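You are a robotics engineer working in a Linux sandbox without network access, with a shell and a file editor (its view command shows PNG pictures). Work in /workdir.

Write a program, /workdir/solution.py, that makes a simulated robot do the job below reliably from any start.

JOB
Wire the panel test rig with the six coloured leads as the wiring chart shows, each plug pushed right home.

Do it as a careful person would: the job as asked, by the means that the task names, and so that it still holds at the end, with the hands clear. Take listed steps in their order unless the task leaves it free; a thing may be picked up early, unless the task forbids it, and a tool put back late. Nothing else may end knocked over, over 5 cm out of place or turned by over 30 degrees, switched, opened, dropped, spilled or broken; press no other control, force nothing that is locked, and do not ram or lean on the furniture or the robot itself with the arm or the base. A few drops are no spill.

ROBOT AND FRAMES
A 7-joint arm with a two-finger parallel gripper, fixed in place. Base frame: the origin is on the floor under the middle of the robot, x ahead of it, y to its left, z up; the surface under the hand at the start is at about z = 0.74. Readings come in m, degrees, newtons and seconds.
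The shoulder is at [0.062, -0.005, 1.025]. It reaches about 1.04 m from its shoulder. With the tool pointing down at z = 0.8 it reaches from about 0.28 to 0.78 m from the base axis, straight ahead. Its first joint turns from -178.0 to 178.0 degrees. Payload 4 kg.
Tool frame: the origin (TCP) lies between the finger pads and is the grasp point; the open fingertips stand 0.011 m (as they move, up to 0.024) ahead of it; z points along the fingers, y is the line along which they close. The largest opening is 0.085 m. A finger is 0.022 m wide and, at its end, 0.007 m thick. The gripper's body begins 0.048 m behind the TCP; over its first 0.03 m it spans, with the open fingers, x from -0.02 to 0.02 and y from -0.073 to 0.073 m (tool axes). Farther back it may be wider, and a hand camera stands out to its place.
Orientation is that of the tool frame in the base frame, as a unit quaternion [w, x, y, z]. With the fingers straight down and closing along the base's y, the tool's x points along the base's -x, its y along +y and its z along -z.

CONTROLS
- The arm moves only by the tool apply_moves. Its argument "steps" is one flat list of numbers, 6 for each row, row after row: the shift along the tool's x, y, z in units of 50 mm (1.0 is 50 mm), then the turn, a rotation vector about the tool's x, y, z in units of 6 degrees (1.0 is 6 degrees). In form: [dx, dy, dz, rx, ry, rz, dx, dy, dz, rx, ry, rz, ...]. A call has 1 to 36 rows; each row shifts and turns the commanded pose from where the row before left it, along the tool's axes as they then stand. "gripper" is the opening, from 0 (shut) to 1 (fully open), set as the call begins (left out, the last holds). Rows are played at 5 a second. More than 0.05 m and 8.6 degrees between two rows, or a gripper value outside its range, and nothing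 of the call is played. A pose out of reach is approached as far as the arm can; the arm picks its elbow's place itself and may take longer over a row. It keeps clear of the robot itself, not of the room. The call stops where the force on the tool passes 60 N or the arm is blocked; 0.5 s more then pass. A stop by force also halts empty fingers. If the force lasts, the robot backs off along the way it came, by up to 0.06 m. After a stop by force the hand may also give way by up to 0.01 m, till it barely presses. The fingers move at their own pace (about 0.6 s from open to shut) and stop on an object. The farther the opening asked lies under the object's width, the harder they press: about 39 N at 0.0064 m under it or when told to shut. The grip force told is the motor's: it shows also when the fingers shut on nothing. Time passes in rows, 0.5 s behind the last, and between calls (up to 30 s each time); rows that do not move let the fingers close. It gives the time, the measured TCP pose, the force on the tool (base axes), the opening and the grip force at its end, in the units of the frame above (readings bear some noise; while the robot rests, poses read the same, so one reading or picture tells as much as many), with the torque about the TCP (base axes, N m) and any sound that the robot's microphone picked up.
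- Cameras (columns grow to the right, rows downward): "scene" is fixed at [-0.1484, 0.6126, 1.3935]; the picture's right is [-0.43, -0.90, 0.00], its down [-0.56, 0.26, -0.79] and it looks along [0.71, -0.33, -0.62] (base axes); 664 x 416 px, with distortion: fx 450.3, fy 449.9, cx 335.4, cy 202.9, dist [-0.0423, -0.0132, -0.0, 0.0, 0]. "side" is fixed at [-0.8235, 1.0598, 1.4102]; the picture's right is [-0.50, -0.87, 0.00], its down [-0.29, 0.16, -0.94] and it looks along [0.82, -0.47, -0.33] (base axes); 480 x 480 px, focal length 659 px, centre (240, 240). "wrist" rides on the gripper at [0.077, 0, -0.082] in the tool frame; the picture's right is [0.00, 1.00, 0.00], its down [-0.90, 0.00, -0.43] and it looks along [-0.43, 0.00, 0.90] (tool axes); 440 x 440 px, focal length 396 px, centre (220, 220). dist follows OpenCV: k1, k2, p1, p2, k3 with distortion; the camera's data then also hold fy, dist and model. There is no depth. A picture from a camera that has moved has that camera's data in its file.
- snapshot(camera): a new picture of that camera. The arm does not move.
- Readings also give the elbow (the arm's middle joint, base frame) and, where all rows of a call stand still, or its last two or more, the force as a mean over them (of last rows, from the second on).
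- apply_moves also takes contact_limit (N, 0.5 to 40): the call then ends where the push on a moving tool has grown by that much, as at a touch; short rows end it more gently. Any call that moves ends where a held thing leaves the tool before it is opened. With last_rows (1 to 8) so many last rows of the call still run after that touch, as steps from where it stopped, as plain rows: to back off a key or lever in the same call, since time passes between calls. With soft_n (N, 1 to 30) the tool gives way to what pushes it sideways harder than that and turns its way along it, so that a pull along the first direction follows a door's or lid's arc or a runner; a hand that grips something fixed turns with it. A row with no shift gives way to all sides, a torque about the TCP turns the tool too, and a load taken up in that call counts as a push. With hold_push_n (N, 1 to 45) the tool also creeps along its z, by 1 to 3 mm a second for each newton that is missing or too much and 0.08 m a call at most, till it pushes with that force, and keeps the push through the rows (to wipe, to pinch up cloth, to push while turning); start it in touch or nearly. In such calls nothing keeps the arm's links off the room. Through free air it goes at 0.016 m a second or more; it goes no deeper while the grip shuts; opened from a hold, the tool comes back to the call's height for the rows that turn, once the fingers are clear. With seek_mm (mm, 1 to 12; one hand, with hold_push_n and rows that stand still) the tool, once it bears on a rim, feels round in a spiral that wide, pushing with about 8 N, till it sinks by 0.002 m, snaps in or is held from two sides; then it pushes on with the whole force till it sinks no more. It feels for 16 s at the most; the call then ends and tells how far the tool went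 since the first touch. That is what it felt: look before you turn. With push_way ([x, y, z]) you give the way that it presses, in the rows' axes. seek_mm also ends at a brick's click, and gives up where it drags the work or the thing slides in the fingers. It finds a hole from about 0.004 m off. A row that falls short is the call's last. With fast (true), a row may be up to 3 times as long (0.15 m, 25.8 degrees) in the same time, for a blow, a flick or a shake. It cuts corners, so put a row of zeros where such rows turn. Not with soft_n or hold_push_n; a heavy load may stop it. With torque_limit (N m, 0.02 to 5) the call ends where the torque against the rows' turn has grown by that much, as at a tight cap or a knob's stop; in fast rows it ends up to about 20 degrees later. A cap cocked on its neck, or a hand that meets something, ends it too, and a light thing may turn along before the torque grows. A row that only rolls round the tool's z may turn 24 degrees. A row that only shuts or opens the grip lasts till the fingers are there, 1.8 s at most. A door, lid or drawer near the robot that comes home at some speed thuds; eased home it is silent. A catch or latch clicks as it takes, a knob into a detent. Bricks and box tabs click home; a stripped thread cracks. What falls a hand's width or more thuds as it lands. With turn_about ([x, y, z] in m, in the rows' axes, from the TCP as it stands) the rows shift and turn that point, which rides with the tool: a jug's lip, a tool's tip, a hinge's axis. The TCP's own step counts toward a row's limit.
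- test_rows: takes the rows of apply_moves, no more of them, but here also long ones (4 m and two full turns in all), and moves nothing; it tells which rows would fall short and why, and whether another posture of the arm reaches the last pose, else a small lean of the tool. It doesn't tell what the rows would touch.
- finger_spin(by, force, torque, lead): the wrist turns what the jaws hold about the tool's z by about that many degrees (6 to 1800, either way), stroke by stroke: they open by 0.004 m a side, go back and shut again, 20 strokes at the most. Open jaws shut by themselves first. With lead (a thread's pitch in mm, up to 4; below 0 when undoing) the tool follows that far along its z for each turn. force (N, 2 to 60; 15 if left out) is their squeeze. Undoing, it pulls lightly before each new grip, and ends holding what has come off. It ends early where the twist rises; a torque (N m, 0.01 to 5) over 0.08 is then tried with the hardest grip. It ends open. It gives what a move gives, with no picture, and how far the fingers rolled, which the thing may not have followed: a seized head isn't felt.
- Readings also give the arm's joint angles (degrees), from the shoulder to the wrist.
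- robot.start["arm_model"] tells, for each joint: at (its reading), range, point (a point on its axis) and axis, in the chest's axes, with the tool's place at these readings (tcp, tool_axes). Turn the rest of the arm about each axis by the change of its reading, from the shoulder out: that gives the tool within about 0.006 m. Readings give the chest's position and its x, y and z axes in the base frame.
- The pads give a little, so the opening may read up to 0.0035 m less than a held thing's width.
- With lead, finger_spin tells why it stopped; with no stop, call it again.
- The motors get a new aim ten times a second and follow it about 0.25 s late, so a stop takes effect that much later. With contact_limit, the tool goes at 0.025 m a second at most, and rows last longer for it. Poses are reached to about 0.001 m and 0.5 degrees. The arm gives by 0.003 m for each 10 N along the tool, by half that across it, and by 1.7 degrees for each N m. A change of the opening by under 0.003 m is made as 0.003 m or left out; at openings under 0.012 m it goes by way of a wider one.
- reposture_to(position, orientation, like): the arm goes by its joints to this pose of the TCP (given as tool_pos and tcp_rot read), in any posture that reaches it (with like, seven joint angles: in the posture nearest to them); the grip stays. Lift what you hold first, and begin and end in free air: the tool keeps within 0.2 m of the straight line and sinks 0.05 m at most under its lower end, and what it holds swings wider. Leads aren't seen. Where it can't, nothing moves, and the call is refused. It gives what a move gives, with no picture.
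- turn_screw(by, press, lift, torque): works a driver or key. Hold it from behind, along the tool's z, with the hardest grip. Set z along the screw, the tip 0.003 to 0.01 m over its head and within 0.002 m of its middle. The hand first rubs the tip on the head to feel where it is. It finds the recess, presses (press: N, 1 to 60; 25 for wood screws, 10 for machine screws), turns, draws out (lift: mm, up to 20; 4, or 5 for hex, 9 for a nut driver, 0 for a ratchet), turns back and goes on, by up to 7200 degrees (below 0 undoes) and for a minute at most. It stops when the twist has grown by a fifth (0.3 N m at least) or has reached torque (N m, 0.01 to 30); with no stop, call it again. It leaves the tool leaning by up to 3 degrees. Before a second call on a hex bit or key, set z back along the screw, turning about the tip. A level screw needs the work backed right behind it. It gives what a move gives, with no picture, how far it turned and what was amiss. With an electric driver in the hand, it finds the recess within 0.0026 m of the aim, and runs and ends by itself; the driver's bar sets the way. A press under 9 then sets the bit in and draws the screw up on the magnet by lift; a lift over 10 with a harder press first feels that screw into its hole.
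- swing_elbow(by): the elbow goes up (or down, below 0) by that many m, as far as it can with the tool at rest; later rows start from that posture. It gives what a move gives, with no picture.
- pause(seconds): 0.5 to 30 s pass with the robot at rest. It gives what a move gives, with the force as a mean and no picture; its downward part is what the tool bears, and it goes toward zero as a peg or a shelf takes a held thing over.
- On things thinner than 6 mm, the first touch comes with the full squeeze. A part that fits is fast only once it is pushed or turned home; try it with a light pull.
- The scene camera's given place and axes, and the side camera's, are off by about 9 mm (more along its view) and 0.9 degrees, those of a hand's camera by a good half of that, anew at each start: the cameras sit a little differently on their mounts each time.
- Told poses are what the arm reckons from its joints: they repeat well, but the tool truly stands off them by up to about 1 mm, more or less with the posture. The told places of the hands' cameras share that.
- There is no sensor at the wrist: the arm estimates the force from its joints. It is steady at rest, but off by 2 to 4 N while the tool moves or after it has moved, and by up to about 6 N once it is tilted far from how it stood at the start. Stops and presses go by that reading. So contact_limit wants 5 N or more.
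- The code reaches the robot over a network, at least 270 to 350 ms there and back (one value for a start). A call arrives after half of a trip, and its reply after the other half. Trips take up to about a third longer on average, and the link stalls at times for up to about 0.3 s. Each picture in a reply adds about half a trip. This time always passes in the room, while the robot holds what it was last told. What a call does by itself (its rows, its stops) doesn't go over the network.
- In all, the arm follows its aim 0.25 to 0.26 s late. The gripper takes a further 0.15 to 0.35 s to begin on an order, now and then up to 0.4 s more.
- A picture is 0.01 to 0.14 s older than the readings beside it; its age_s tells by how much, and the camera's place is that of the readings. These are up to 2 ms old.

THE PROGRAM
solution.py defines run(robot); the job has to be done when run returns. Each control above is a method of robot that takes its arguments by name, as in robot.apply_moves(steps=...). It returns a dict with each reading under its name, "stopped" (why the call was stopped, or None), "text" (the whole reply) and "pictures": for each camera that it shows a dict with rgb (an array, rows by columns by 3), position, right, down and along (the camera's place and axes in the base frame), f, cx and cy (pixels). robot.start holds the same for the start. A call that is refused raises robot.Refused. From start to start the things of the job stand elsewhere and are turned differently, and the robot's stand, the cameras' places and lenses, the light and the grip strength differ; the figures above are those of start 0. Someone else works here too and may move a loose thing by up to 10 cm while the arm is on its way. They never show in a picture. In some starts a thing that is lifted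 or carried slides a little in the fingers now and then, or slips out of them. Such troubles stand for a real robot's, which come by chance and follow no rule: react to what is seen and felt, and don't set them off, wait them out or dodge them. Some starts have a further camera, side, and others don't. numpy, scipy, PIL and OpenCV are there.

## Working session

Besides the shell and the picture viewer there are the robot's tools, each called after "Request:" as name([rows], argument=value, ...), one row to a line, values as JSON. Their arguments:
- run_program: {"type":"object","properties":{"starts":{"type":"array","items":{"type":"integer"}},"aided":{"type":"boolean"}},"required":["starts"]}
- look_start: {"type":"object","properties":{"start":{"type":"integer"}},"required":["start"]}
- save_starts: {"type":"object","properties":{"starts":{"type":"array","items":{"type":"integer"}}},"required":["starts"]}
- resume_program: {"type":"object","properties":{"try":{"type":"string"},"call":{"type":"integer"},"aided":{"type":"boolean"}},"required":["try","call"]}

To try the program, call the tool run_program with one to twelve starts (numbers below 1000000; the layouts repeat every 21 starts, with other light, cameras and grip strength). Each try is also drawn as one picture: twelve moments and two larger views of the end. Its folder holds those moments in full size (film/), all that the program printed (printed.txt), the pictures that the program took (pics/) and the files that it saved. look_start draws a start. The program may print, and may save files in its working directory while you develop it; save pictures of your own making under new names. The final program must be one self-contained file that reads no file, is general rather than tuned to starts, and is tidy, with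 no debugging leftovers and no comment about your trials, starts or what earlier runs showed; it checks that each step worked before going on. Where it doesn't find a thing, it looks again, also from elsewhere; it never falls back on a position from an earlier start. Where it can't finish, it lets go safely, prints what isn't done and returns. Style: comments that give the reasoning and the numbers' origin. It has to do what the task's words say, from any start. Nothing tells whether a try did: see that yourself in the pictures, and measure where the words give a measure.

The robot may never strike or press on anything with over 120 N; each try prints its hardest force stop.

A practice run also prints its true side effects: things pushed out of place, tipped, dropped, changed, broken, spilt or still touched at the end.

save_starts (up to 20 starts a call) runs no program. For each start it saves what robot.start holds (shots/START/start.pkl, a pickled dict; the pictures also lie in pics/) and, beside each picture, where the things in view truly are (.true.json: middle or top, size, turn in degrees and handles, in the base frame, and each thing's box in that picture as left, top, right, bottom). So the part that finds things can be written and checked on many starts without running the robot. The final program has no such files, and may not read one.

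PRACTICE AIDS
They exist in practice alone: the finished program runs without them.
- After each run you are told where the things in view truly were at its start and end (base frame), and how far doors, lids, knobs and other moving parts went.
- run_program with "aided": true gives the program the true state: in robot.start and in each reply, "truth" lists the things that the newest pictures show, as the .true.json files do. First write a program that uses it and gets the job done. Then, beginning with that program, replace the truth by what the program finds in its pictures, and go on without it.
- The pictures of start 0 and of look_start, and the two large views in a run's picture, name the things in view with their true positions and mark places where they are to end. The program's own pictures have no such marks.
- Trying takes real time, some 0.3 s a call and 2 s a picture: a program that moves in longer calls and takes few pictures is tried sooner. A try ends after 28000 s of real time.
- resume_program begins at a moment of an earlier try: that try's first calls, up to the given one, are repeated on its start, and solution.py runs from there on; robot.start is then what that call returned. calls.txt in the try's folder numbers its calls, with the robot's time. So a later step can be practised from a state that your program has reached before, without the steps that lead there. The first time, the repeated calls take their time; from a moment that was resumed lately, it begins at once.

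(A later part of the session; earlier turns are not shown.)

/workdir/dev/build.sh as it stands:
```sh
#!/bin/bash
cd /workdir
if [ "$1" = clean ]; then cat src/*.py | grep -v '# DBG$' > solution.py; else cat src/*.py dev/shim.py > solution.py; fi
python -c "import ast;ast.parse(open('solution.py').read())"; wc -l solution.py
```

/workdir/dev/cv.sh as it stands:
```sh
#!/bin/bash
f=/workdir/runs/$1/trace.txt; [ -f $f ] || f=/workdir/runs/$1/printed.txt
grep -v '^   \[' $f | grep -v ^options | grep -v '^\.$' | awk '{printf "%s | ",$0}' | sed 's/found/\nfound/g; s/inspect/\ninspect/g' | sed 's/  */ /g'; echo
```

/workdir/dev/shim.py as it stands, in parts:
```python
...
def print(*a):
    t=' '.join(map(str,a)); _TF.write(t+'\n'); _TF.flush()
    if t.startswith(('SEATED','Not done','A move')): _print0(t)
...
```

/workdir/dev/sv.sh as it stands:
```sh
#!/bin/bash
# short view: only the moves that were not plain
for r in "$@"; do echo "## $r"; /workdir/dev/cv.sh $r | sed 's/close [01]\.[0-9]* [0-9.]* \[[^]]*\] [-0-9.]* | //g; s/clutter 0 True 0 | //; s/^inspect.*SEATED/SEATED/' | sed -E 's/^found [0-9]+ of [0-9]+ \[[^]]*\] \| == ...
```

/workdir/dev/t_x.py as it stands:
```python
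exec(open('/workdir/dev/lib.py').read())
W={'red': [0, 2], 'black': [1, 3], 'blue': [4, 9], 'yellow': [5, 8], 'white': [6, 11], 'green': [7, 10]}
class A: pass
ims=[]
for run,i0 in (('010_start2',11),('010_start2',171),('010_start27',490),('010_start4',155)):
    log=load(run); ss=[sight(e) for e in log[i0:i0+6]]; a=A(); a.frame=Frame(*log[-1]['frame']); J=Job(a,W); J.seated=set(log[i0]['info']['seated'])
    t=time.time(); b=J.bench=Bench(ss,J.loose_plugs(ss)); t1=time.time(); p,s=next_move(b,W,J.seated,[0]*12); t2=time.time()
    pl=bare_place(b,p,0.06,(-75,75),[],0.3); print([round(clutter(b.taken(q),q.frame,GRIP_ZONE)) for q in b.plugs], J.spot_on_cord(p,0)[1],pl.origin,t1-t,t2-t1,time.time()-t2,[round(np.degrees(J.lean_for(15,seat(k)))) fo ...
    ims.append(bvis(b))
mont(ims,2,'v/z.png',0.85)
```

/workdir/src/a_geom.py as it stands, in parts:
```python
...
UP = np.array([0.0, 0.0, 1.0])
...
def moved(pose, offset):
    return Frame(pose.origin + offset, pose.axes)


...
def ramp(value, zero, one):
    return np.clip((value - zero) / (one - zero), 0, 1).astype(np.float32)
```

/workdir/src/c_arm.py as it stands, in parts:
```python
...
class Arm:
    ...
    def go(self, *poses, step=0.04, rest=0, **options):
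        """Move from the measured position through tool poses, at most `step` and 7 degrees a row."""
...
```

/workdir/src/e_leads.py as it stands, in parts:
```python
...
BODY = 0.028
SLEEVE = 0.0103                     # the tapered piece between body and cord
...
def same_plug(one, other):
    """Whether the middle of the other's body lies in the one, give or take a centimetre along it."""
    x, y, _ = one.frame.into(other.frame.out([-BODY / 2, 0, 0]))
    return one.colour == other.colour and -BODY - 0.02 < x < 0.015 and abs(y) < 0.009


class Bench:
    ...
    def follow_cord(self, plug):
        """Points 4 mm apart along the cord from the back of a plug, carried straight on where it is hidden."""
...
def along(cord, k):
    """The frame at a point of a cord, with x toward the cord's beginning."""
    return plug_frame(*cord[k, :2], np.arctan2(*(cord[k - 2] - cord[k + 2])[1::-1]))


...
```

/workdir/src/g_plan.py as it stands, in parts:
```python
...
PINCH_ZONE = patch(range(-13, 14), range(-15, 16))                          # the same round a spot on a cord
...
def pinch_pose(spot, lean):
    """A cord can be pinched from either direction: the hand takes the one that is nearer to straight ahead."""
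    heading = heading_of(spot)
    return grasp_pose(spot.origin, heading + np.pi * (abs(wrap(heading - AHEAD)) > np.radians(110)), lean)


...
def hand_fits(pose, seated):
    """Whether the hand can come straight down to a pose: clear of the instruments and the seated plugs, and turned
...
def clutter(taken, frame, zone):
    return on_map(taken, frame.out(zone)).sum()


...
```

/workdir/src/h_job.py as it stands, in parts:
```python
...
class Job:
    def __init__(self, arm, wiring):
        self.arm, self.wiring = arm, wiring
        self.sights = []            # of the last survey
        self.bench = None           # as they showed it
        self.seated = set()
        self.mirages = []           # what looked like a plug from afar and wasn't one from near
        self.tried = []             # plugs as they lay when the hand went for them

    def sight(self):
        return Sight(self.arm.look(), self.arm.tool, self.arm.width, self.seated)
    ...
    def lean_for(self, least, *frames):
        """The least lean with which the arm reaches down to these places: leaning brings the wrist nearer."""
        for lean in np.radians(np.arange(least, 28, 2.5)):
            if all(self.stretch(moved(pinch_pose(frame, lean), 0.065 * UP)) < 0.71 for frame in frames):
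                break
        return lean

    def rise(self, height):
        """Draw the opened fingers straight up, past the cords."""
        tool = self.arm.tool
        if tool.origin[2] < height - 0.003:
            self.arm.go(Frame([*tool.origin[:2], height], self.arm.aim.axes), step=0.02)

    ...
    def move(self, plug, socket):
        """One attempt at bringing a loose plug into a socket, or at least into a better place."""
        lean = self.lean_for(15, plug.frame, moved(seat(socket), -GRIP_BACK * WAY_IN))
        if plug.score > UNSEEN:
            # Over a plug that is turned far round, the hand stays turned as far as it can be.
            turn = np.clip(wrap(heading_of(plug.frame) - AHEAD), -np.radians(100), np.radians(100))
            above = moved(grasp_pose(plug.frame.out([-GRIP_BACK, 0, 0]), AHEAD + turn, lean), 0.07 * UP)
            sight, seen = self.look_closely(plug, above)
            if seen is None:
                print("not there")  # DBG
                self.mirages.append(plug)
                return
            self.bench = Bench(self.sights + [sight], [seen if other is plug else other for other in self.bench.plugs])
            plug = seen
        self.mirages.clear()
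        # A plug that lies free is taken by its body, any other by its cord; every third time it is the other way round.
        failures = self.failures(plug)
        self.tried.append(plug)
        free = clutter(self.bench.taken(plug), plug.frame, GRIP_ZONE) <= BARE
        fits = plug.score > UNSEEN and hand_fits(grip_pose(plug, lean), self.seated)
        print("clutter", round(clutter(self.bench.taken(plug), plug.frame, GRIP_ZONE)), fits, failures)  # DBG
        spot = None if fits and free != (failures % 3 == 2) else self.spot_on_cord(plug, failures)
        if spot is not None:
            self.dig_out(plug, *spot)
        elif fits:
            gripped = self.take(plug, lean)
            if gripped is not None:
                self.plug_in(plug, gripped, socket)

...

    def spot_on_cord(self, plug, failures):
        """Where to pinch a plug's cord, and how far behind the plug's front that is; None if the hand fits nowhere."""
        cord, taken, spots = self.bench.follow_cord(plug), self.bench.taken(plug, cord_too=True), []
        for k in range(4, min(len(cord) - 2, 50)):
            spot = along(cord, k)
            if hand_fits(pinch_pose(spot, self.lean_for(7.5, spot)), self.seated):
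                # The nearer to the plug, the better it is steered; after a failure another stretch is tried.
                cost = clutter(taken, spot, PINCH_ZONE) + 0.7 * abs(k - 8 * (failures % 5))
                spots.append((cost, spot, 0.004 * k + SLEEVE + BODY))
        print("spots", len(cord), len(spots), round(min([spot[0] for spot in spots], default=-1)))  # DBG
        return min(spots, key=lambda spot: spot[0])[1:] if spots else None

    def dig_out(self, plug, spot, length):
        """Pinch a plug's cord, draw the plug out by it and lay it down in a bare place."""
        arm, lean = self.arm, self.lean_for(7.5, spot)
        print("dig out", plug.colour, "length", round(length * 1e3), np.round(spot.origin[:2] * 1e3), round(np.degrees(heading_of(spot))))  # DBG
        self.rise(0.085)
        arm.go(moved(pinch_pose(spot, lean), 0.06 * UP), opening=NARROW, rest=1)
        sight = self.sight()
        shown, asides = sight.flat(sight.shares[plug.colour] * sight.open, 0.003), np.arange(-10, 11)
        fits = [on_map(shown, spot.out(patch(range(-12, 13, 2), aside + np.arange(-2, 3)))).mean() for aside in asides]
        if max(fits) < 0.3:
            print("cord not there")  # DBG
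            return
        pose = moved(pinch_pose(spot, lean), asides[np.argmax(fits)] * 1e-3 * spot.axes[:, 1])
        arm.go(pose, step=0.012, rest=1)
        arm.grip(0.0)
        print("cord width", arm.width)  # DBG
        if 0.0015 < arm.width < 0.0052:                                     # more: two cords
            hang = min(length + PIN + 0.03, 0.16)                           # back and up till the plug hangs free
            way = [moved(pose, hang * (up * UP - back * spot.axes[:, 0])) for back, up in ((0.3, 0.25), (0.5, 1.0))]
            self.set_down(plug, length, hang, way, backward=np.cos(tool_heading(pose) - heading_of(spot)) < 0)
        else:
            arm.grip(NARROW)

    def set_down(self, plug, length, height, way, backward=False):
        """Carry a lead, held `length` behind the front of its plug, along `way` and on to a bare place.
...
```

View /workdir/v/z.png

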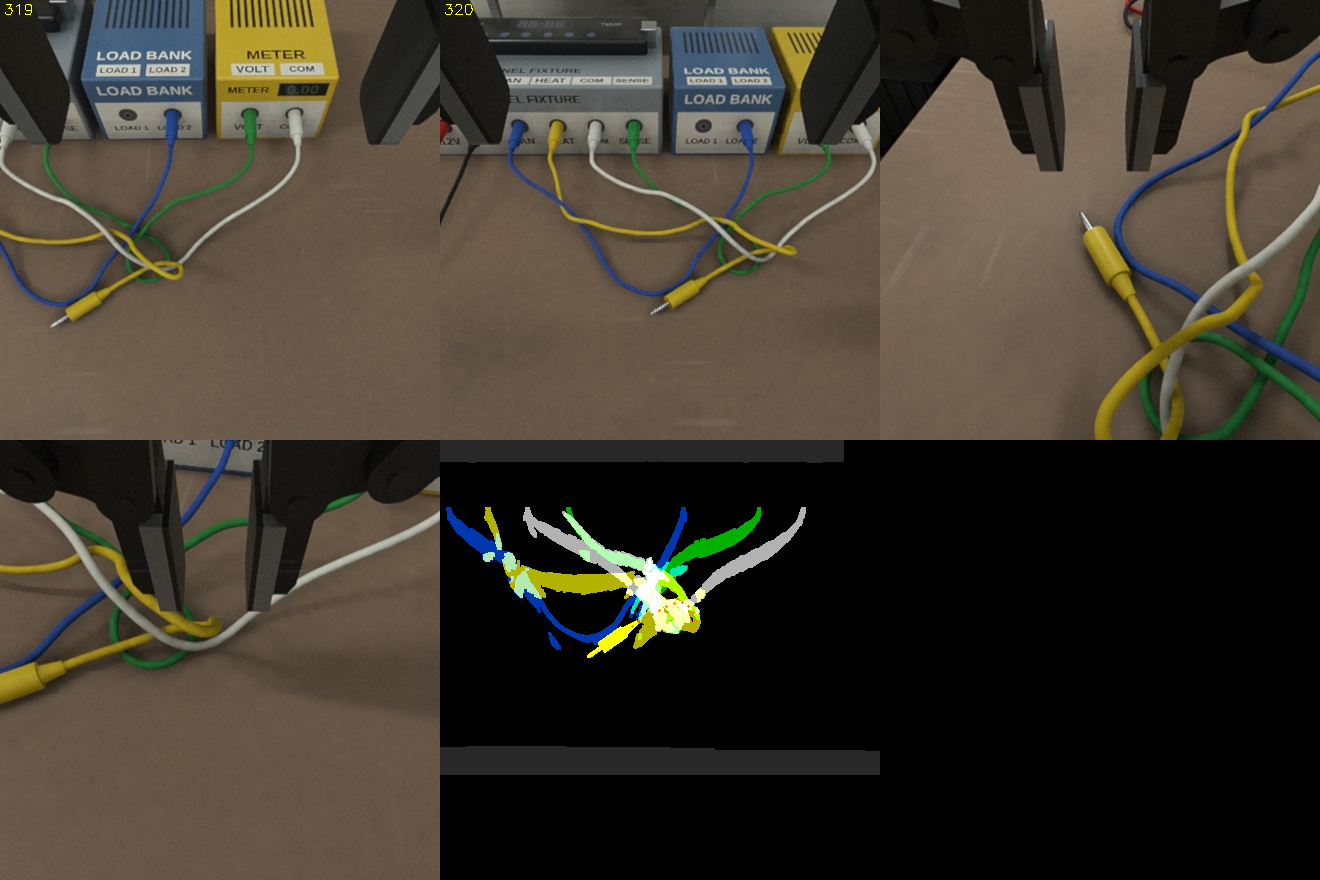

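```bash
cd /workdir && python - <<'E'
s=open('src/h_job.py').read()
s=s.replace("""        self.tried = []             # plugs as they lay when the hand went for them
""","""        self.tried = []             # plugs as they lay when the hand went for them
        self.pinches = []           # and the spots on their cords, each with its plug
""")
old=s[s.index("    def spot_on_cord(self"):s.index("    def dig_out(self")]
new='''    def spot_on_cord(self, plug):
        """Where to pinch a plug's cord, and how far behind the plug's front that is; None if the hand fits nowhere."""
        cord, taken, spots = self.bench.follow_cord(plug), self.bench.taken(plug, cord_too=True), []
        in_vain = np.reshape([spot.origin for other, spot in self.pinches if same_plug(other, plug)], (-1, 3))
        for k in range(4, min(len(cord) - 2, 50)):
            spot = along(cord, k)
            if hand_fits(pinch_pose(spot, self.lean_for(7.5, spot)), self.seated):
                # In square millimetres of clutter. The nearer to the plug, the better it is steered; a stretch
                # that was tried in vain counts as much as two cords across it.
                cost = clutter(taken, spot, PINCH_ZONE) + 0.7 * k
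                cost += 250 * ramp(np.linalg.norm(in_vain - spot.origin, axis=1), 0.035, 0.015).sum()
                spots.append((cost, spot, 0.004 * k + SLEEVE + BODY))
        print("spots", len(cord), len(spots), round(min([spot[0] for spot in spots], default=-1)))  # DBG
        return min(spots, key=lambda spot: spot[0])[1:] if spots else None

'''
s=s.replace(old,new)
s=s.replace("self.spot_on_cord(plug, failures)","self.spot_on_cord(plug)")
s=s.replace("""        self.rise(0.085)
        arm.go(moved(pinch_pose""","""        self.pinches.append((plug, spot))
        self.rise(0.085)
        arm.go(moved(pinch_pose""")
old="""            self.set_down(plug, length, hang, way, backward="""
new="""            arm.go(moved(pose, 0.006 * UP))                                 # leaving the bench would feel like a snag
"""+old
s=s.replace(old,new)
open('src/h_job.py','w').write(s)
E
sed -i 's/J.spot_on_cord(p,0)/J.spot_on_cord(p)/' dev/t_x.py; python dev/t_x.py | tail -2; dev/build.sh; rm -rf runs/010_*/pics runs/017_*/pics runs/018_*/pics
```

```text
spots 42 36 3
[0, 0, 0, 0, 0, 0, 0, 319, 0] 0.0543 [ 0.25   -0.0955  0.0059] 1.1656320095062256 0.08492612838745117 0.06132316589355469 [15, 15, 15]
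1454 solution.py
```

Request:
run_program(starts=[100,101,102,103,104,105,106,107,108,109])

```text
start 100: the program ran to its end; ended at 1015 s after 557 calls; force stops 0; side effects: none; picture: runs/020_start100/film.png
truly, at the start (base frame, m): red test lead middle [0.216, 0.29, 0.744]; red plug middle [0.308, 0.374, 0.746], turned -58.0 degrees; red plug middle [0.343, 0.317, 0.746], turned -64.0 degrees; black test lead middle [0.192, 0.337, 0.744]; black plug middle [0.241, 0.455, 0.746], turned -34.0 degrees; black plug middle [0.286, 0.416, 0.746], turned -38.0 degrees; blue test lead middle [0.308, 0.191, 0.743]; blue plug middle [0.382, 0.298, 0.746], turned -45.0 degrees; blue plug middle [0.418, 0.245, 0.746], turned -51.0 degrees; yellow test lead middle [0.508, 0.089, 0.743]; yellow plug middle [0.588, 0.187, 0.746], turned -54.0 degrees; yellow plug middle [0.626, 0.134, 0.746], turned -54.0 degrees; white test lead middle [0.628, -0.072, 0.743]; white plug middle [0.675, 0.045, 0.746], turned -37.0 degrees; white plug middle [0.728, 0.006, 0.746], turned -37.0 degrees; green test lead middle [0.408, 0.163, 0.743]
truly, at the end (base frame, m): red test lead middle [0.289, 0.379, 0.761]; red plug middle [0.325, 0.504, 0.782], turned -45.0 degrees; red plug middle [0.422, 0.408, 0.782], turned -45.0 degrees; black test lead middle [0.336, 0.353, 0.762]; black plug middle [0.45, 0.379, 0.782], turned -45.0 degrees; black plug middle [0.356, 0.473, 0.782], turned -45.0 degrees; blue test lead middle [0.499, 0.205, 0.774]; blue plug middle [0.646, 0.184, 0.782], turned -45.0 degrees; blue plug middle [0.478, 0.351, 0.782], turned -45.0 degrees; yellow test lead middle [0.507, 0.173, 0.766]; yellow plug middle [0.507, 0.323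, 0.782], turned -45.0 degrees; yellow plug middle [0.615, 0.215, 0.782], turned -45.0 degrees; white test lead middle [0.571, 0.133, 0.771]; white plug middle [0.731, 0.099, 0.782], turned -45.0 degrees; white plug middle [0.535, 0.294, 0.782], turned -45.0 degrees; green test lead middle [0.543, 0.135, 0.758]
SEATED 12
rss 384 MB

start 101: the program ran to its end; ended at 947 s after 507 calls; force stops 0; side effects: none; picture: runs/020_start101/film.png
truly, at the start (base frame, m): red test lead middle [0.33, 0.244, 0.743]; red plug middle [0.411, 0.342, 0.746], turned -55.0 degrees; red plug middle [0.449, 0.288, 0.746], turned -55.0 degrees; black test lead middle [0.218, 0.336, 0.743]; black plug middle [0.307, 0.426, 0.746], turned -60.0 degrees; black plug middle [0.341, 0.369, 0.746], turned -60.0 degrees; blue test lead middle [0.395, 0.109, 0.744]; blue plug middle [0.457, 0.223, 0.746], turned -43.0 degrees; blue plug middle [0.502, 0.171, 0.746], turned -44.0 degrees; yellow test lead middle [0.534, -0.041, 0.743]; yellow plug middle [0.611, 0.06, 0.746], turned -52.0 degrees; yellow plug middle [0.651, 0.007, 0.746], turned -52.0 degrees; white test lead middle [0.668, -0.055, 0.743]; white plug middle [0.704, 0.072, 0.746], turned -43.0 degrees; white plug middle [0.752, 0.027, 0.746], turned -43.0 degrees; green test lead middle [0.481, 0.11, 0.743]
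truly, at the end (base frame, m): red test lead middle [0.366, 0.298, 0.761]; red plug middle [0.396, 0.434, 0.782], turned -45.0 degrees; red plug middle [0.493, 0.337, 0.782], turned -45.0 degrees; black test lead middle [0.39, 0.272, 0.763]; black plug middle [0.427, 0.403, 0.782], turned -45.0 degrees; black plug middle [0.521, 0.309, 0.782], turned -45.0 degrees; blue test lead middle [0.57, 0.117, 0.767]; blue plug middle [0.549, 0.28, 0.782], turned -45.0 degrees; blue plug middle [0.716, 0.113, 0.782], turned 134.0 degrees; yellow test lead middle [0.546, 0.119, 0.759]; yellow plug middle [0.577, 0.252, 0.782], turned -45.0 degrees; yellow plug middle [0.685, 0.144, 0.782], turned -46.0 degrees; white test lead middle [0.64, 0.054, 0.763]; white plug middle [0.606, 0.224, 0.782], turned -45.0 degrees; white plug middle [0.801, 0.028, 0.782], turned -46.0 degrees; green test lead middle [0.622, 0.049, 0.76]
SEATED 12
rss 382 MB

start 102: the program ran to its end; ended at 827 s after 470 calls; force stops 0; side effects: none; picture: runs/020_start102/film.png
truly, at the start (base frame, m): red test lead middle [0.322, 0.261, 0.759]; red plug middle [0.367, 0.376, 0.746], turned 158.0 degrees; red plug middle [0.413, 0.34, 0.746], turned 135.0 degrees; black test lead middle [0.235, 0.344, 0.743]; black plug middle [0.237, 0.471, 0.746], turned -16.0 degrees; black plug middle [0.301, 0.452, 0.746], turned -18.0 degrees; blue test lead middle [0.371, 0.24, 0.743]; blue plug middle [0.446, 0.341, 0.746], turned -52.0 degrees; blue plug middle [0.487, 0.289, 0.746], turned -52.0 degrees; yellow test lead middle [0.516, 0.095, 0.743]; yellow plug middle [0.599, 0.19, 0.746], turned -56.0 degrees; yellow plug middle [0.636, 0.136, 0.746], turned -56.0 degrees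; white test lead middle [0.584, -0.017, 0.743]; white plug middle [0.647, 0.093, 0.746], turned -45.0 degrees; white plug middle [0.694, 0.046, 0.746], turned -45.0 degrees; green test lead middle [0.437, 0.168, 0.743]
truly, at the end (base frame, m): red test lead middle [0.33, 0.406, 0.771]; red plug middle [0.36, 0.54, 0.782], turned 135.0 degrees; red plug middle [0.457, 0.443, 0.782], turned -45.0 degrees; black test lead middle [0.369, 0.39, 0.763]; black plug middle [0.485, 0.415, 0.782], turned -46.0 degrees; black plug middle [0.391, 0.509, 0.782], turned -45.0 degrees; blue test lead middle [0.518, 0.235, 0.763]; blue plug middle [0.514, 0.386, 0.782], turned -45.0 degrees; blue plug middle [0.681, 0.219, 0.782], turned -45.0 degrees; yellow test lead middle [0.533, 0.229, 0.762]; yellow plug middle [0.65, 0.25, 0.782], turned -45.0 degrees; yellow plug middle [0.542, 0.358, 0.782], turned -45.0 degrees; white test lead middle [0.6, 0.161, 0.767]; white plug middle [0.57, 0.33, 0.782], turned -45.0 degrees; white plug middle [0.766, 0.134, 0.782], turned -45.0 degrees; green test lead middle [0.58, 0.162, 0.762]
SEATED 12
rss 373 MB

start 103: the program ran to its end; ended at 889 s after 495 calls; force stops 0; side effects: none; picture: runs/020_start103/film.png
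truly, at the start (base frame, m): red test lead middle [0.319, 0.398, 0.744]; red plug middle [0.429, 0.473, 0.746], turned -64.0 degrees; red plug middle [0.434, 0.416, 0.746], turned -58.0 degrees; black test lead middle [0.27, 0.433, 0.744]; black plug middle [0.282, 0.558, 0.746], turned -21.0 degrees; black plug middle [0.344, 0.538, 0.746], turned -22.0 degrees; blue test lead middle [0.407, 0.283, 0.743]; blue plug middle [0.481, 0.385, 0.746], turned -51.0 degrees; blue plug middle [0.523, 0.334, 0.746], turned -51.0 degrees; yellow test lead middle [0.583, 0.104, 0.744]; yellow plug middle [0.63, 0.219, 0.746], turned -38.0 degrees; yellow plug middle [0.686, 0.182, 0.746], turned -36.0 degrees; white test lead middle [0.573, 0.036, 0.743]; white plug middle [0.675, 0.106, 0.746], turned -75.0 degrees; white plug middle [0.705, 0.039, 0.746], turned -72.0 degrees; green test lead middle [0.51, 0.172, 0.743]
truly, at the end (base frame, m): red test lead middle [0.368, 0.453, 0.771]; red plug middle [0.396, 0.575, 0.782], turned 135.0 degrees; red plug middle [0.492, 0.478, 0.782], turned -45.0 degrees; black test lead middle [0.38, 0.442, 0.772]; black plug middle [0.427, 0.544, 0.782], turned -45.0 degrees; black plug middle [0.521, 0.45, 0.782], turned -45.0 degrees; blue test lead middle [0.564, 0.279, 0.768]; blue plug middle [0.717, 0.254, 0.782], turned -45.0 degrees; blue plug middle [0.549, 0.422, 0.782], turned -45.0 degrees; yellow test lead middle [0.567, 0.252, 0.757]; yellow plug middle [0.577, 0.393, 0.782], turned -45.0 degrees; yellow plug middle [0.686, 0.285, 0.782], turned -45.0 degrees; white test lead middle [0.64, 0.217, 0.769]; white plug middle [0.801, 0.169, 0.782], turned -45.0 degrees; white plug middle [0.606, 0.365, 0.782], turned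 -45.0 degrees; green test lead middle [0.624, 0.191, 0.767]
SEATED 12
rss 375 MB

start 104: the program ran to its end; ended at 984 s after 545 calls; force stops 0; side effects: none; picture: runs/020_start104/film.png
truly, at the start (base frame, m): red test lead middle [0.31, 0.304, 0.744]; red plug middle [0.375, 0.414, 0.746], turned -38.0 degrees; red plug middle [0.418, 0.368, 0.746], turned -46.0 degrees; black test lead middle [0.245, 0.319, 0.744]; black plug middle [0.253, 0.446, 0.746], turned -19.0 degrees; black plug middle [0.315, 0.425, 0.746], turned -20.0 degrees; blue test lead middle [0.374, 0.244, 0.743]; blue plug middle [0.453, 0.343, 0.746], turned -54.0 degrees; blue plug middle [0.492, 0.289, 0.746], turned -54.0 degrees; yellow test lead middle [0.508, 0.061, 0.743]; yellow plug middle [0.573, 0.175, 0.746], turned -41.0 degrees; yellow plug middle [0.612, 0.124, 0.746], turned -44.0 degrees; white test lead middle [0.601, 0.016, 0.743]; white plug middle [0.705, 0.086, 0.746], turned -70.0 degrees; white plug middle [0.727, 0.024, 0.746], turned -73.0 degrees; green test lead middle [0.508, 0.166, 0.743]
truly, at the end (base frame, m): red test lead middle [0.328, 0.406, 0.762]; red plug middle [0.36, 0.54, 0.782], turned -45.0 degrees; red plug middle [0.457, 0.443, 0.782], turned -45.0 degrees; black test lead middle [0.374, 0.387, 0.765]; black plug middle [0.485, 0.415, 0.782], turned -45.0 degrees; black plug middle [0.391, 0.509, 0.782], turned -45.0 degrees; blue test lead middle [0.521, 0.23, 0.762]; blue plug middle [0.514, 0.386, 0.782], turned -45.0 degrees; blue plug middle [0.681, 0.219, 0.782], turned -45.0 degrees; yellow test lead middle [0.544, 0.221, 0.763]; yellow plug middle [0.65, 0.25, 0.782], turned -45.0 degrees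; yellow plug middle [0.542, 0.358, 0.782], turned -45.0 degrees; white test lead middle [0.605, 0.165, 0.776]; white plug middle [0.766, 0.134, 0.782], turned -45.0 degrees; white plug middle [0.57, 0.33, 0.782], turned -44.0 degrees; green test lead middle [0.581, 0.166, 0.762]
SEATED 12
rss 371 MB

start 105: the program ran to its end; ended at 888 s after 497 calls; force stops 0; side effects: none; picture: runs/020_start105/film.png
truly, at the start (base frame, m): red test lead middle [0.391, 0.349, 0.743]; red plug middle [0.429, 0.47, 0.746], turned -32.0 degrees; red plug middle [0.485, 0.435, 0.746], turned -32.0 degrees; black test lead middle [0.24, 0.423, 0.743]; black plug middle [0.281, 0.543, 0.746], turned -34.0 degrees; black plug middle [0.336, 0.506, 0.746], turned -34.0 degrees; blue test lead middle [0.454, 0.27, 0.743]; blue plug middle [0.503, 0.387, 0.746], turned -38.0 degrees; blue plug middle [0.555, 0.347, 0.746], turned -38.0 degrees; yellow test lead middle [0.624, 0.112, 0.743]; yellow plug middle [0.649, 0.236, 0.746], turned -27.0 degrees; yellow plug middle [0.708, 0.206, 0.746], turned -27.0 degrees; white test lead middle [0.692, -0.049, 0.743]; white plug middle [0.691, 0.078, 0.746], turned -15.0 degrees; white plug middle [0.755, 0.062, 0.746], turned -15.0 degrees; green test lead middle [0.439, 0.182, 0.744]
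truly, at the end (base frame, m): red test lead middle [0.366, 0.439, 0.761]; red plug middle [0.396, 0.575, 0.782], turned -45.0 degrees; red plug middle [0.493, 0.478, 0.782], turned -45.0 degrees; black test lead middle [0.391, 0.412, 0.763]; black plug middle [0.427, 0.544, 0.782], turned -45.0 degrees; black plug middle [0.521, 0.45, 0.782], turned -45.0 degrees; blue test lead middle [0.554, 0.269, 0.762]; blue plug middle [0.549, 0.422, 0.782], turned -45.0 degrees; blue plug middle [0.717, 0.254, 0.782], turned -45.0 degrees; yellow test lead middle [0.556, 0.264, 0.775]; yellow plug middle [0.685, 0.285, 0.782], turned -45.0 degrees; yellow plug middle [0.577, 0.393, 0.782], turned 135.0 degrees; white test lead middle [0.643, 0.206, 0.774]; white plug middle [0.801, 0.169, 0.782], turned -45.0 degrees; white plug middle [0.606, 0.365, 0.782], turned -45.0 degrees; green test lead middle [0.641, 0.205, 0.767]
SEATED 12
rss 378 MB

start 106: the program ran to its end; ended at 930 s after 521 calls; force stops 0; side effects: none; picture: runs/020_start106/film.png
truly, at the start (base frame, m): red test lead middle [0.283, 0.289, 0.742]; red plug middle [0.37, 0.407, 0.746], turned -50.0 degrees; red plug middle [0.4, 0.301, 0.746], turned -55.0 degrees; black test lead middle [0.197, 0.528, 0.743]; black plug middle [0.277, 0.627, 0.746], turned -54.0 degrees; black plug middle [0.315, 0.573, 0.746], turned -54.0 degrees; blue test lead middle [0.392, 0.315, 0.743]; blue plug middle [0.451, 0.422, 0.746], turned -49.0 degrees; blue plug middle [0.505, 0.381, 0.746], turned -46.0 degrees; yellow test lead middle [0.48, 0.133, 0.743]; yellow plug middle [0.511, 0.256, 0.746], turned -30.0 degrees; yellow plug middle [0.568, 0.224, 0.746], turned -30.0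 degrees; white test lead middle [0.63, 0.061, 0.743]; white plug middle [0.671, 0.181, 0.746], turned -34.0 degrees; white plug middle [0.726, 0.144, 0.746], turned -34.0 degrees; green test lead middle [0.518, 0.209, 0.744]
truly, at the end (base frame, m): red test lead middle [0.337, 0.482, 0.766]; red plug middle [0.457, 0.514, 0.782], turned -45.0 degrees; red plug middle [0.36, 0.611, 0.782], turned -45.0 degrees; black test lead middle [0.347, 0.461, 0.762]; black plug middle [0.391, 0.579, 0.782], turned -45.0 degrees; black plug middle [0.485, 0.485, 0.782], turned -45.0 degrees; blue test lead middle [0.521, 0.3, 0.763]; blue plug middle [0.514, 0.457, 0.782], turned -45.0 degrees; blue plug middle [0.681, 0.29, 0.782], turned -45.0 degrees; yellow test lead middle [0.52, 0.289, 0.76]; yellow plug middle [0.542, 0.429, 0.782], turned -45.0 degrees; yellow plug middle [0.65, 0.321, 0.782], turned -45.0 degrees; white test lead middle [0.595, 0.238, 0.768]; white plug middle [0.57, 0.401, 0.782], turned -45.0 degrees; white plug middle [0.766, 0.205, 0.782], turned -45.0 degrees; green test lead middle [0.588, 0.225, 0.76]
SEATED 12
rss 380 MB

start 107: the program ran to its end; ended at 1008 s after 541 calls; force stops 0; side effects: none; picture: runs/020_start107/film.png
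truly, at the start (base frame, m): red test lead middle [0.354, -0.167, 0.744]; red plug middle [0.48, -0.133, 0.746], turned -88.0 degrees; red plug middle [0.473, -0.199, 0.746], turned -94.0 degrees; black test lead middle [0.361, 0.109, 0.743]; black plug middle [0.483, 0.075, 0.746], turned -121.0 degrees; black plug middle [0.449, 0.018, 0.746], turned -121.0 degrees; blue test lead middle [0.316, -0.191, 0.744]; blue plug middle [0.44, -0.169, 0.746], turned -89.0 degrees; blue plug middle [0.437, -0.232, 0.746], turned -93.0 degrees; yellow test lead middle [0.349, -0.419, 0.743]; yellow plug middle [0.474, -0.4, 0.746], turned -97.0 degrees; yellow plug middle [0.467, -0.465, 0.746], turned -97.0 degrees; white test lead middle [0.32, -0.619, 0.743]; white plug middle [0.412, -0.532, 0.746], turned -61.0 degrees; white plug middle [0.444, -0.59, 0.746], turned -61.0 degrees; green test lead middle [0.367, -0.248, 0.744]
truly, at the end (base frame, m): red test lead middle [0.435, -0.08, 0.762]; red plug middle [0.536, 0.027, 0.782], turned -90.0 degrees; red plug middle [0.536, -0.11, 0.782], turned -90.0 degrees; black test lead middle [0.436, -0.074, 0.764]; black plug middle [0.537, -0.15, 0.782], turned -90.0 degrees; black plug middle [0.536, -0.017, 0.782], turned -90.0 degrees; blue test lead middle [0.45, -0.274, 0.768]; blue plug middle [0.536, -0.19, 0.782], turned -90.0 degrees; blue plug middle [0.536, -0.427, 0.782], turned -91.0 degrees; yellow test lead middle [0.429, -0.332, 0.767]; yellow plug middle [0.536, -0.383, 0.782], turned -90.0 degrees; yellow plug middle [0.537, -0.23, 0.782], turned 90.0 degrees; white test lead middle [0.453, -0.408, 0.773]; white plug middle [0.536, -0.547, 0.782], turned -90.0 degrees; white plug middle [0.536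, -0.27, 0.782], turned -90.0 degrees; green test lead middle [0.428, -0.389, 0.76]
SEATED 12
rss 368 MB

start 108: the program ran to its end; ended at 904 s after 512 calls; force stops 0; side effects: none; picture: runs/020_start108/film.png
truly, at the start (base frame, m): red test lead middle [0.305, 0.339, 0.743]; red plug middle [0.375, 0.444, 0.746], turned -49.0 degrees; red plug middle [0.419, 0.395, 0.746], turned -49.0 degrees; black test lead middle [0.198, 0.378, 0.743]; black plug middle [0.263, 0.487, 0.746], turned -46.0 degrees; black plug middle [0.309, 0.439, 0.746], turned -46.0 degrees; blue test lead middle [0.401, 0.221, 0.743]; blue plug middle [0.43, 0.345, 0.746], turned -28.0 degrees; blue plug middle [0.488, 0.314, 0.746], turned -27.0 degrees; yellow test lead middle [0.56, 0.097, 0.743]; yellow plug middle [0.636, 0.199, 0.746], turned -52.0 degrees; yellow plug middle [0.677, 0.147, 0.746], turned -52.0 degrees; white test lead middle [0.497, -0.011, 0.742]; white plug middle [0.55, 0.104, 0.746], turned -40.0 degrees; white plug middle [0.6, 0.062, 0.746], turned -40.0 degrees; green test lead middle [0.443, 0.197, 0.744]
truly, at the end (base frame, m): red test lead middle [0.328, 0.406, 0.761]; red plug middle [0.36, 0.54, 0.782], turned -45.0 degrees; red plug middle [0.457, 0.443, 0.782], turned -45.0 degrees; black test lead middle [0.357, 0.376, 0.763]; black plug middle [0.391, 0.509, 0.782], turned -45.0 degrees; black plug middle [0.485, 0.415, 0.782], turned -45.0 degrees; blue test lead middle [0.524, 0.234, 0.788]; blue plug middle [0.681, 0.219, 0.782], turned -45.0 degrees; blue plug middle [0.514, 0.386, 0.782], turned -45.0 degrees; yellow test lead middle [0.521, 0.223, 0.771]; yellow plug middle [0.542, 0.358,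 0.782], turned -45.0 degrees; yellow plug middle [0.65, 0.25, 0.782], turned -45.0 degrees; white test lead middle [0.603, 0.162, 0.762]; white plug middle [0.57, 0.33, 0.782], turned -44.0 degrees; white plug middle [0.766, 0.134, 0.782], turned -45.0 degrees; green test lead middle [0.596, 0.174, 0.762]
SEATED 12
rss 384 MB

start 109: the program ran to its end; ended at 798 s after 449 calls; force stops 0; side effects: none; picture: runs/020_start109/film.png
truly, at the start (base frame, m): red test lead middle [0.357, 0.279, 0.743]; red plug middle [0.397, 0.399, 0.746], turned -34.0 degrees; red plug middle [0.452, 0.362, 0.746], turned -34.0 degrees; black test lead middle [0.195, 0.345, 0.743]; black plug middle [0.288, 0.431, 0.746], turned -62.0 degrees; black plug middle [0.319, 0.373, 0.746], turned -62.0 degrees; blue test lead middle [0.399, 0.176, 0.743]; blue plug middle [0.471, 0.281, 0.746], turned -49.0 degrees; blue plug middle [0.514, 0.231, 0.746], turned -49.0 degrees; yellow test lead middle [0.602, 0.034, 0.744]; yellow plug middle [0.64, 0.156, 0.746], turned -32.0 degrees; yellow plug middle [0.693, 0.12, 0.746], turned -33.0 degrees; white test lead middle [0.602, -0.03, 0.744]; white plug middle [0.714, 0.029, 0.746], turned -72.0 degrees; white plug middle [0.728, -0.03, 0.746], turned -78.0 degrees; green test lead middle [0.511, 0.12, 0.743]
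truly, at the end (base frame, m): red test lead middle [0.363, 0.371, 0.761]; red plug middle [0.396, 0.505, 0.782], turned -45.0 degrees; red plug middle [0.492, 0.408, 0.782], turned -45.0 degrees; black test lead middle [0.391, 0.342, 0.763]; black plug middle [0.427, 0.474, 0.782], turned -46.0 degrees; black plug middle [0.521, 0.379, 0.782], turned -45.0 degrees; blue test lead middle [0.557, 0.21, 0.758]; blue plug middle [0.549, 0.351, 0.782], turned -45.0 degrees; blue plug middle [0.717, 0.183, 0.782], turned -45.0 degrees; yellow test lead middle [0.581, 0.196, 0.761]; yellow plug middle [0.686, 0.215, 0.782], turned -45.0 degrees; yellow plug middle [0.577, 0.323, 0.782], turned -45.0 degrees; white test lead middle [0.631, 0.146, 0.764]; white plug middle [0.801, 0.099, 0.782], turned -45.0 degrees; white plug middle [0.606, 0.294, 0.782], turned -45.0 degrees; green test lead middle [0.618, 0.125, 0.76]
SEATED 12
rss 382 MB
```

```bash
cd /workdir && ls && cat dev/build.sh && wc -l src/*.py && ls runs | tail -15
```

```text
dev
pics
runs
shots
solution.py
src
start0
v
#!/bin/bash
cd /workdir
if [ "$1" = clean ]; then cat src/*.py | grep -v '# DBG$' > solution.py; else cat src/*.py dev/shim.py > solution.py; fi
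python -c "import ast;ast.parse(open('solution.py').read())"; wc -l solution.py
  129 src/a_geom.py
  135 src/b_rig.py
  126 src/c_arm.py
   84 src/d_chart.py
  323 src/e_leads.py
   61 src/f_setup.py
  171 src/g_plan.py
  394 src/h_job.py
 1423 total
019_start19
019_start20
019_start6
019_start7
019_start8
020_start100
020_start101
020_start102
020_start103
020_start104
020_start105
020_start106
020_start107
020_start108
020_start109
```

```bash
cd /workdir && dev/sv.sh 020_start10{0..9} | cut -c1-300 | head -150
```

```text
## 020_start100
white>11 green>10 green>7 
found 9 of 9 [] | === take blue [ 250. -117.] 84 -> 4 | held 0.84 [ 2.4 0.2 -1.1] -2.2 -10.2 | depth [216.5 -9.2 40.7] | snap 25 | gap 4 -0.66 0.85 | 
found 8 of 8 [] | === take yellow [412. -38.] 81 -> 5 | held 0.83 [ 1.6 -0.3 -1. ] -0.8 -9.9 | depth [257. -10.3 40.6] | snap 25 | gap 5 -0.27 0.86 | 
white>6 
found 6 of 6 [] | === take black [ 35. -90.] 96 -> 1 | held 0.89 [ 1.2 -0.1 -0.9] -0.1 -9.0 | depth [44.1 -8.5 40.9] | snap 25 | gap 1 -0.84 0.95 | 
found 5 of 5 [] | === take yellow [485. -40.] 75 -> 8 | clutter 89 True 0 | spots 42 36 26 | dig out yellow length 186 [ 407. -207.] 45 | cord width 0.0032 | set down [ 313. -212.] 45 | 
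blue>9 red>2 black>3 
found 2 of 2 [] | === take yellow [ 480. -136.] 23 -> 8 | clutter 138 True 0 | spots 80 46 18 | dig out yellow length 138 [ 358. -198.] 27 | cord width 0.0028 | set down [ 392. -200.] 60 | 
found 2 of 2 [] | === take yellow [ 525. -247.] -56 -> 8 | clutter 0 False 0 | spots 71 46 3 | dig out yellow length 54 [ 494. -204.] -38 | cord width 0.0021 | set down [ 553. -124.] 15 | 
found 2 of 2 [] | === take yellow [ 589. -120.] 10 -> 8 | held 0.85 [ 2. -0.3 -1.6] -0.4 -9.0 | depth [409.9 -10.1 40.5] | gap 8 4.29 0.85 | shove width 0.0071 | snap 16 | gap 8 -0.53 0.87 | 
found 1 of 1 [] | === take red [ 81. -88.] 87 -> 0 | clutter 81 True 0 | spots 96 46 14 | dig out red length 118 [ 98. -204.] 126 | cord width 0.0023 | set down [ 11. -228.] 90 | 
red>0 
SEATED 12 | 
## 020_start101
red>2 green>7 blue>4 black>3 red>0 yellow>5 black>1 
found 5 of 5 [] | === take yellow [ 484. -121.] 80 -> 8 | clutter 93 True 0 | spots 98 46 3 | dig out yellow length 54 [ 472. -174.] 57 | cord width 0.0032 | set down [ 433. -164.] 90 | 
white>11 green>10 white>6 
found 2 of 2 [] | === take yellow [ 466. -117.] 47 -> 8 | clutter 1 True 0 | held 0.71 [ 1.6 0.5 -1.4] 8.1 -9.5 | depth [410.4 -15.3 39.7] | depth [408.7 -7.1 43. ] | snap 20 | gap 8 -0.45 0.85 | 
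found 1 of 1 [] | === take blue [ 261. -115.] 99 -> 9 | clutter 413 True 0 | spots 96 46 8 | dig out blue length 86 [ 263. -201.] 68 | cord width 0.0028 | set down [ 222. -196.] 90 | 
found 1 of 1 [] | === take blue [ 250. -110.] 65 -> 9 | held 0.85 [ 5.5 0.6 -4.7] 12.8 -13.8 | depth [454. -7.2 40.6] | gap 9 5.0 0.86 | shove width 0.0072 | snap 20 | gap 9 -0.57 0.83 | 
SEATED 12 | 
## 020_start102
green>10 
found 11 of 11 [] | === take blue [202. -78.] 84 -> 4 | clutter 8 True 0 | spots 48 42 65 | dig out blue length 66 [ 195. -146.] 82 | cord width 0.0028 | set down [ 222. -176.] 90 | 
black>1 red>0 red>2 blue>4 green>7 black>3 yellow>8 blue>9 yellow>5 white>11 white>6 
SEATED 12 | 
## 020_start103
red>2 white>11 green>10 blue>4 yellow>5 yellow>8 
found 6 of 6 [] | === take green [276. -96.] 130 -> 7 | clutter 349 True 0 | spots 51 45 23 | dig out green length 114 [ 362. -169.] 153 | cord width 0.0033 | set down [ 366. -224.] 90 | 
found 6 of 6 [] | === take green [ 372. -108.] 90 -> 7 | clutter 0 True 1 | held 0.78 [ 2.8 -0.5 -1.3] -1.7 -10.9 | depth [337.5 -6.4 41. ] | snap 16 | gap 7 -0.73 0.78 | 
blue>9 black>3 
found 3 of 3 [] | === take red [109. -37.] 123 -> 0 | clutter 55 False 0 | spots 90 46 49 | dig out red length 174 [ 110. -188.] 48 | cord width 0.0023 | set down [ 184. -218.] 135 | 
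black>1 white>6 red>0 
SEATED 12 | 
## 020_start104
red>2 white>11 green>10 blue>4 
found 8 of 8 [] | === take yellow [ 407. -107.] 94 -> 8 | held 0.86 [ 0.9 0. -0.1] -0.8 -9.1 | 
black>1 black>3 yellow>8 blue>9 
found 4 of 4 [] | === take red [101. -18.] 87 -> 0 | clutter 0 False 0 | spots 95 46 3 | dig out red length 54 [102. -73.] 85 | cord width 0.0019 | set down [ 21. -164.] 90 | 
red>0 yellow>5 
found 2 of 2 [] | === take green [308. -38.] 125 -> 7 | clutter 185 True 0 | spots 96 46 26 | dig out green length 186 [ 413. -191.] 127 | cord width 0.0019 | set down [ 490. -212.] 135 | 
found 2 of 2 [] | === take green [ 336. -114.] 156 -> 7 | clutter 319 True 0 | spots 59 46 10 | dig out green length 98 [ 416. -169.] 148 | cord width 0.0019 | set down [ 436. -253.] 90 | 
green>7 
found 1 of 1 [] | === take white [ 629. -104.] 74 -> 6 | held 0.82 [-0.4 0.1 0.1] -0.1 -6.8 | depth [296.9 -9.5 42. ] | snap 25 | gap 6 -0.18 0.89 | 
SEATED 12 | 
## 020_start105
red>2 green>7 white>11 green>10 blue>4 black>3 red>0 black>1 
found 4 of 4 [] | === take yellow [415. -60.] 109 -> 8 | clutter 243 True 0 | spots 97 46 17 | dig out yellow length 134 [ 457. -189.] 99 | cord width 0.0023 | set down [ 316. -244.] 90 | 
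yellow>8 blue>9 
found 2 of 2 [] | === take yellow [478. -89.] 74 -> 5 | clutter 447 True 0 | spots 37 31 13 | dig out yellow length 110 [ 441. -194.] 57 | cord width 0.0029 | set down [ 453. -221.] 60 | 
yellow>5 white>6 
SEATED 12 | 
## 020_start106
white>11 blue>4 green>10 yellow>8 green>7 blue>9 red>2 black>3 black>1 
found 3 of 3 [0.81] | === take red [ 349. -148.] 41 -> 0 | clutter 182 True 0 | spots 96 46 8 | dig out red length 82 [ 282. -198.] 27 | cord width 0.0031 | set down [ 208. -237.] 90 | 
red>0 
found 2 of 2 [0.82] | === take yellow [ 366. -139.] 91 -> 5 | clutter 834 True 0 | spots 96 46 6 | dig out yellow length 74 [ 375. -213.] 114 | cord width 0.0031 | set down [ 206. -214.] 90 | 
yellow>5 
found 1 of 1 [] | === take white [520. -83.] 96 -> 6 | clutter 542 True 0 | spots 97 46 5 | dig out white length 66 [ 529. -151.] 101 | cord width 0.0035 | set down [ 530. -251.] 90 | 
white>6 
SEATED 12 | 
## 020_start107
black>1 red>0 red>2 
found 9 of 9 [] | === take white [ 553. -124.] 119 -> 11 | held 0.77 [ 1.6 0.5 -0.5] 2.1 -8.8 | depth [574.1 -5.8 39.7] | snap 25 | gap 11 -0.13 0.83 | 
green>10 
found 7 of 7 [] | === take green [293. -42.] 95 -> 7 | held 0.72 [ 2.4 0.6 -1.6] 0.0 -9.7 | depth [336.9 -3. 40.8] | snap 25 | gap 7 -1.02 0.79 | 
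yellow>8 
found 5 of 5 [] | === take blue [192. -86.] 40 -> 4 | held 0.78 [ 2.9 0.7 -2. ] 0.9 -10.9 | depth [217. -3.1 40.4] | snap 25 | gap 4 -0.89 0.84 | 
black>3 
found 3 of 3 [] | === take blue [ 339. -112.] 44 -> 9 | clutter 34 True 0 | spots 95 46 3 | dig out blue length 54 [ 300. -149.] 42 | cord width 0.0032 | set down [ 309. -164.] 90 | 
found 3 of 3 [] | === take blue [ 326. -112.] 59 -> 9 | clutter 0 True 1 | held 0.8 [ 2.9 0.5 -1.6] -0.9 -11.3 | depth [453.8 -3.5 40.6] | snap 16 | gap 9 -1.0 0.81 | 
found 2 of 2 [] | === take yellow [494. -68.] 86 -> 5 | clutter 331 True 0 | spots 96 46 22 | dig out yellow length 162 [ 447. -220.] 49 | cord width 0.0027 | set down [ 329. -225.] 45 | 
found 2 of 2 [] | === take yellow [ 492. -192.] -14 -> 5 | clutter 84 True 0 | spots 40 34 14 | dig out yellow length 118 [ 376. -190.] 15 | cord width 0.002 | set down [ 454. -257.] 60 | 
found 2 of 2 [] | === take yellow [ 494. -144.] 91 -> 5 | clutter 270 True 0 | spots 92 46 3 | dig out yellow length 54 [ 495. -199.] 81 | cord width 0.0027 | set down [ 679. -147.] 105 | 
white>6 yellow>5 
SEATED 12 | 
## 020_start108
blue>4 yellow>5 green>7 yellow>8 white>11 
found 7 of 7 [0.9] | === take green [330. -62.] 56 -> 10 | clutter 187 True 0 | spots 26 20 6 | dig out green length 54 [ 300. -106.] 56 | cord width 0.0032 | set down [ 226. -207.] 105 | go back 0.0032 | 
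red>2 
found 6 of 6 [0.88] | === take green [328. -63.] 54 -> 10 | clutter 132 True 1 | spots 29 23 10 | dig out green length 94 [ 281. -141.] 82 | cord width 0.0029 | set down [ 221. -264.] 90 | go back 0.0029 | 
green>10 
found 5 of 5 [] | === take white [ 346. -133.] 165 -> 6 | held 0.83 [ 2.5 -1. -1.6] 7.2 -10.0 | depth [297.1 -4. 41.1] | snap 25 | gap 6 -0.27 0.86 | 
blue>9 black>3 red>0 
found 1 of 1 [] | === take black [ -48. -113.] 144 -> 1 | go back 0.0 | 
found 1 of 1 [] | === take black [ -55. -108.] 150 -> 1 | clutter 0 True 1 | held 0.81 [ 0.6 -0.8 -0.8] 2.0 -7.8 | depth [43.8 -5.8 41.2] | snap 20 | gap 1 -0.4 0.94 | 
SEATED 12 | 
## 020_start109
red>2 green>7 blue>4 black>3 red>0 white>11 green>10 yellow>8 blue>9 black>1 yellow>5 white>6 
SEATED 12 | 
```

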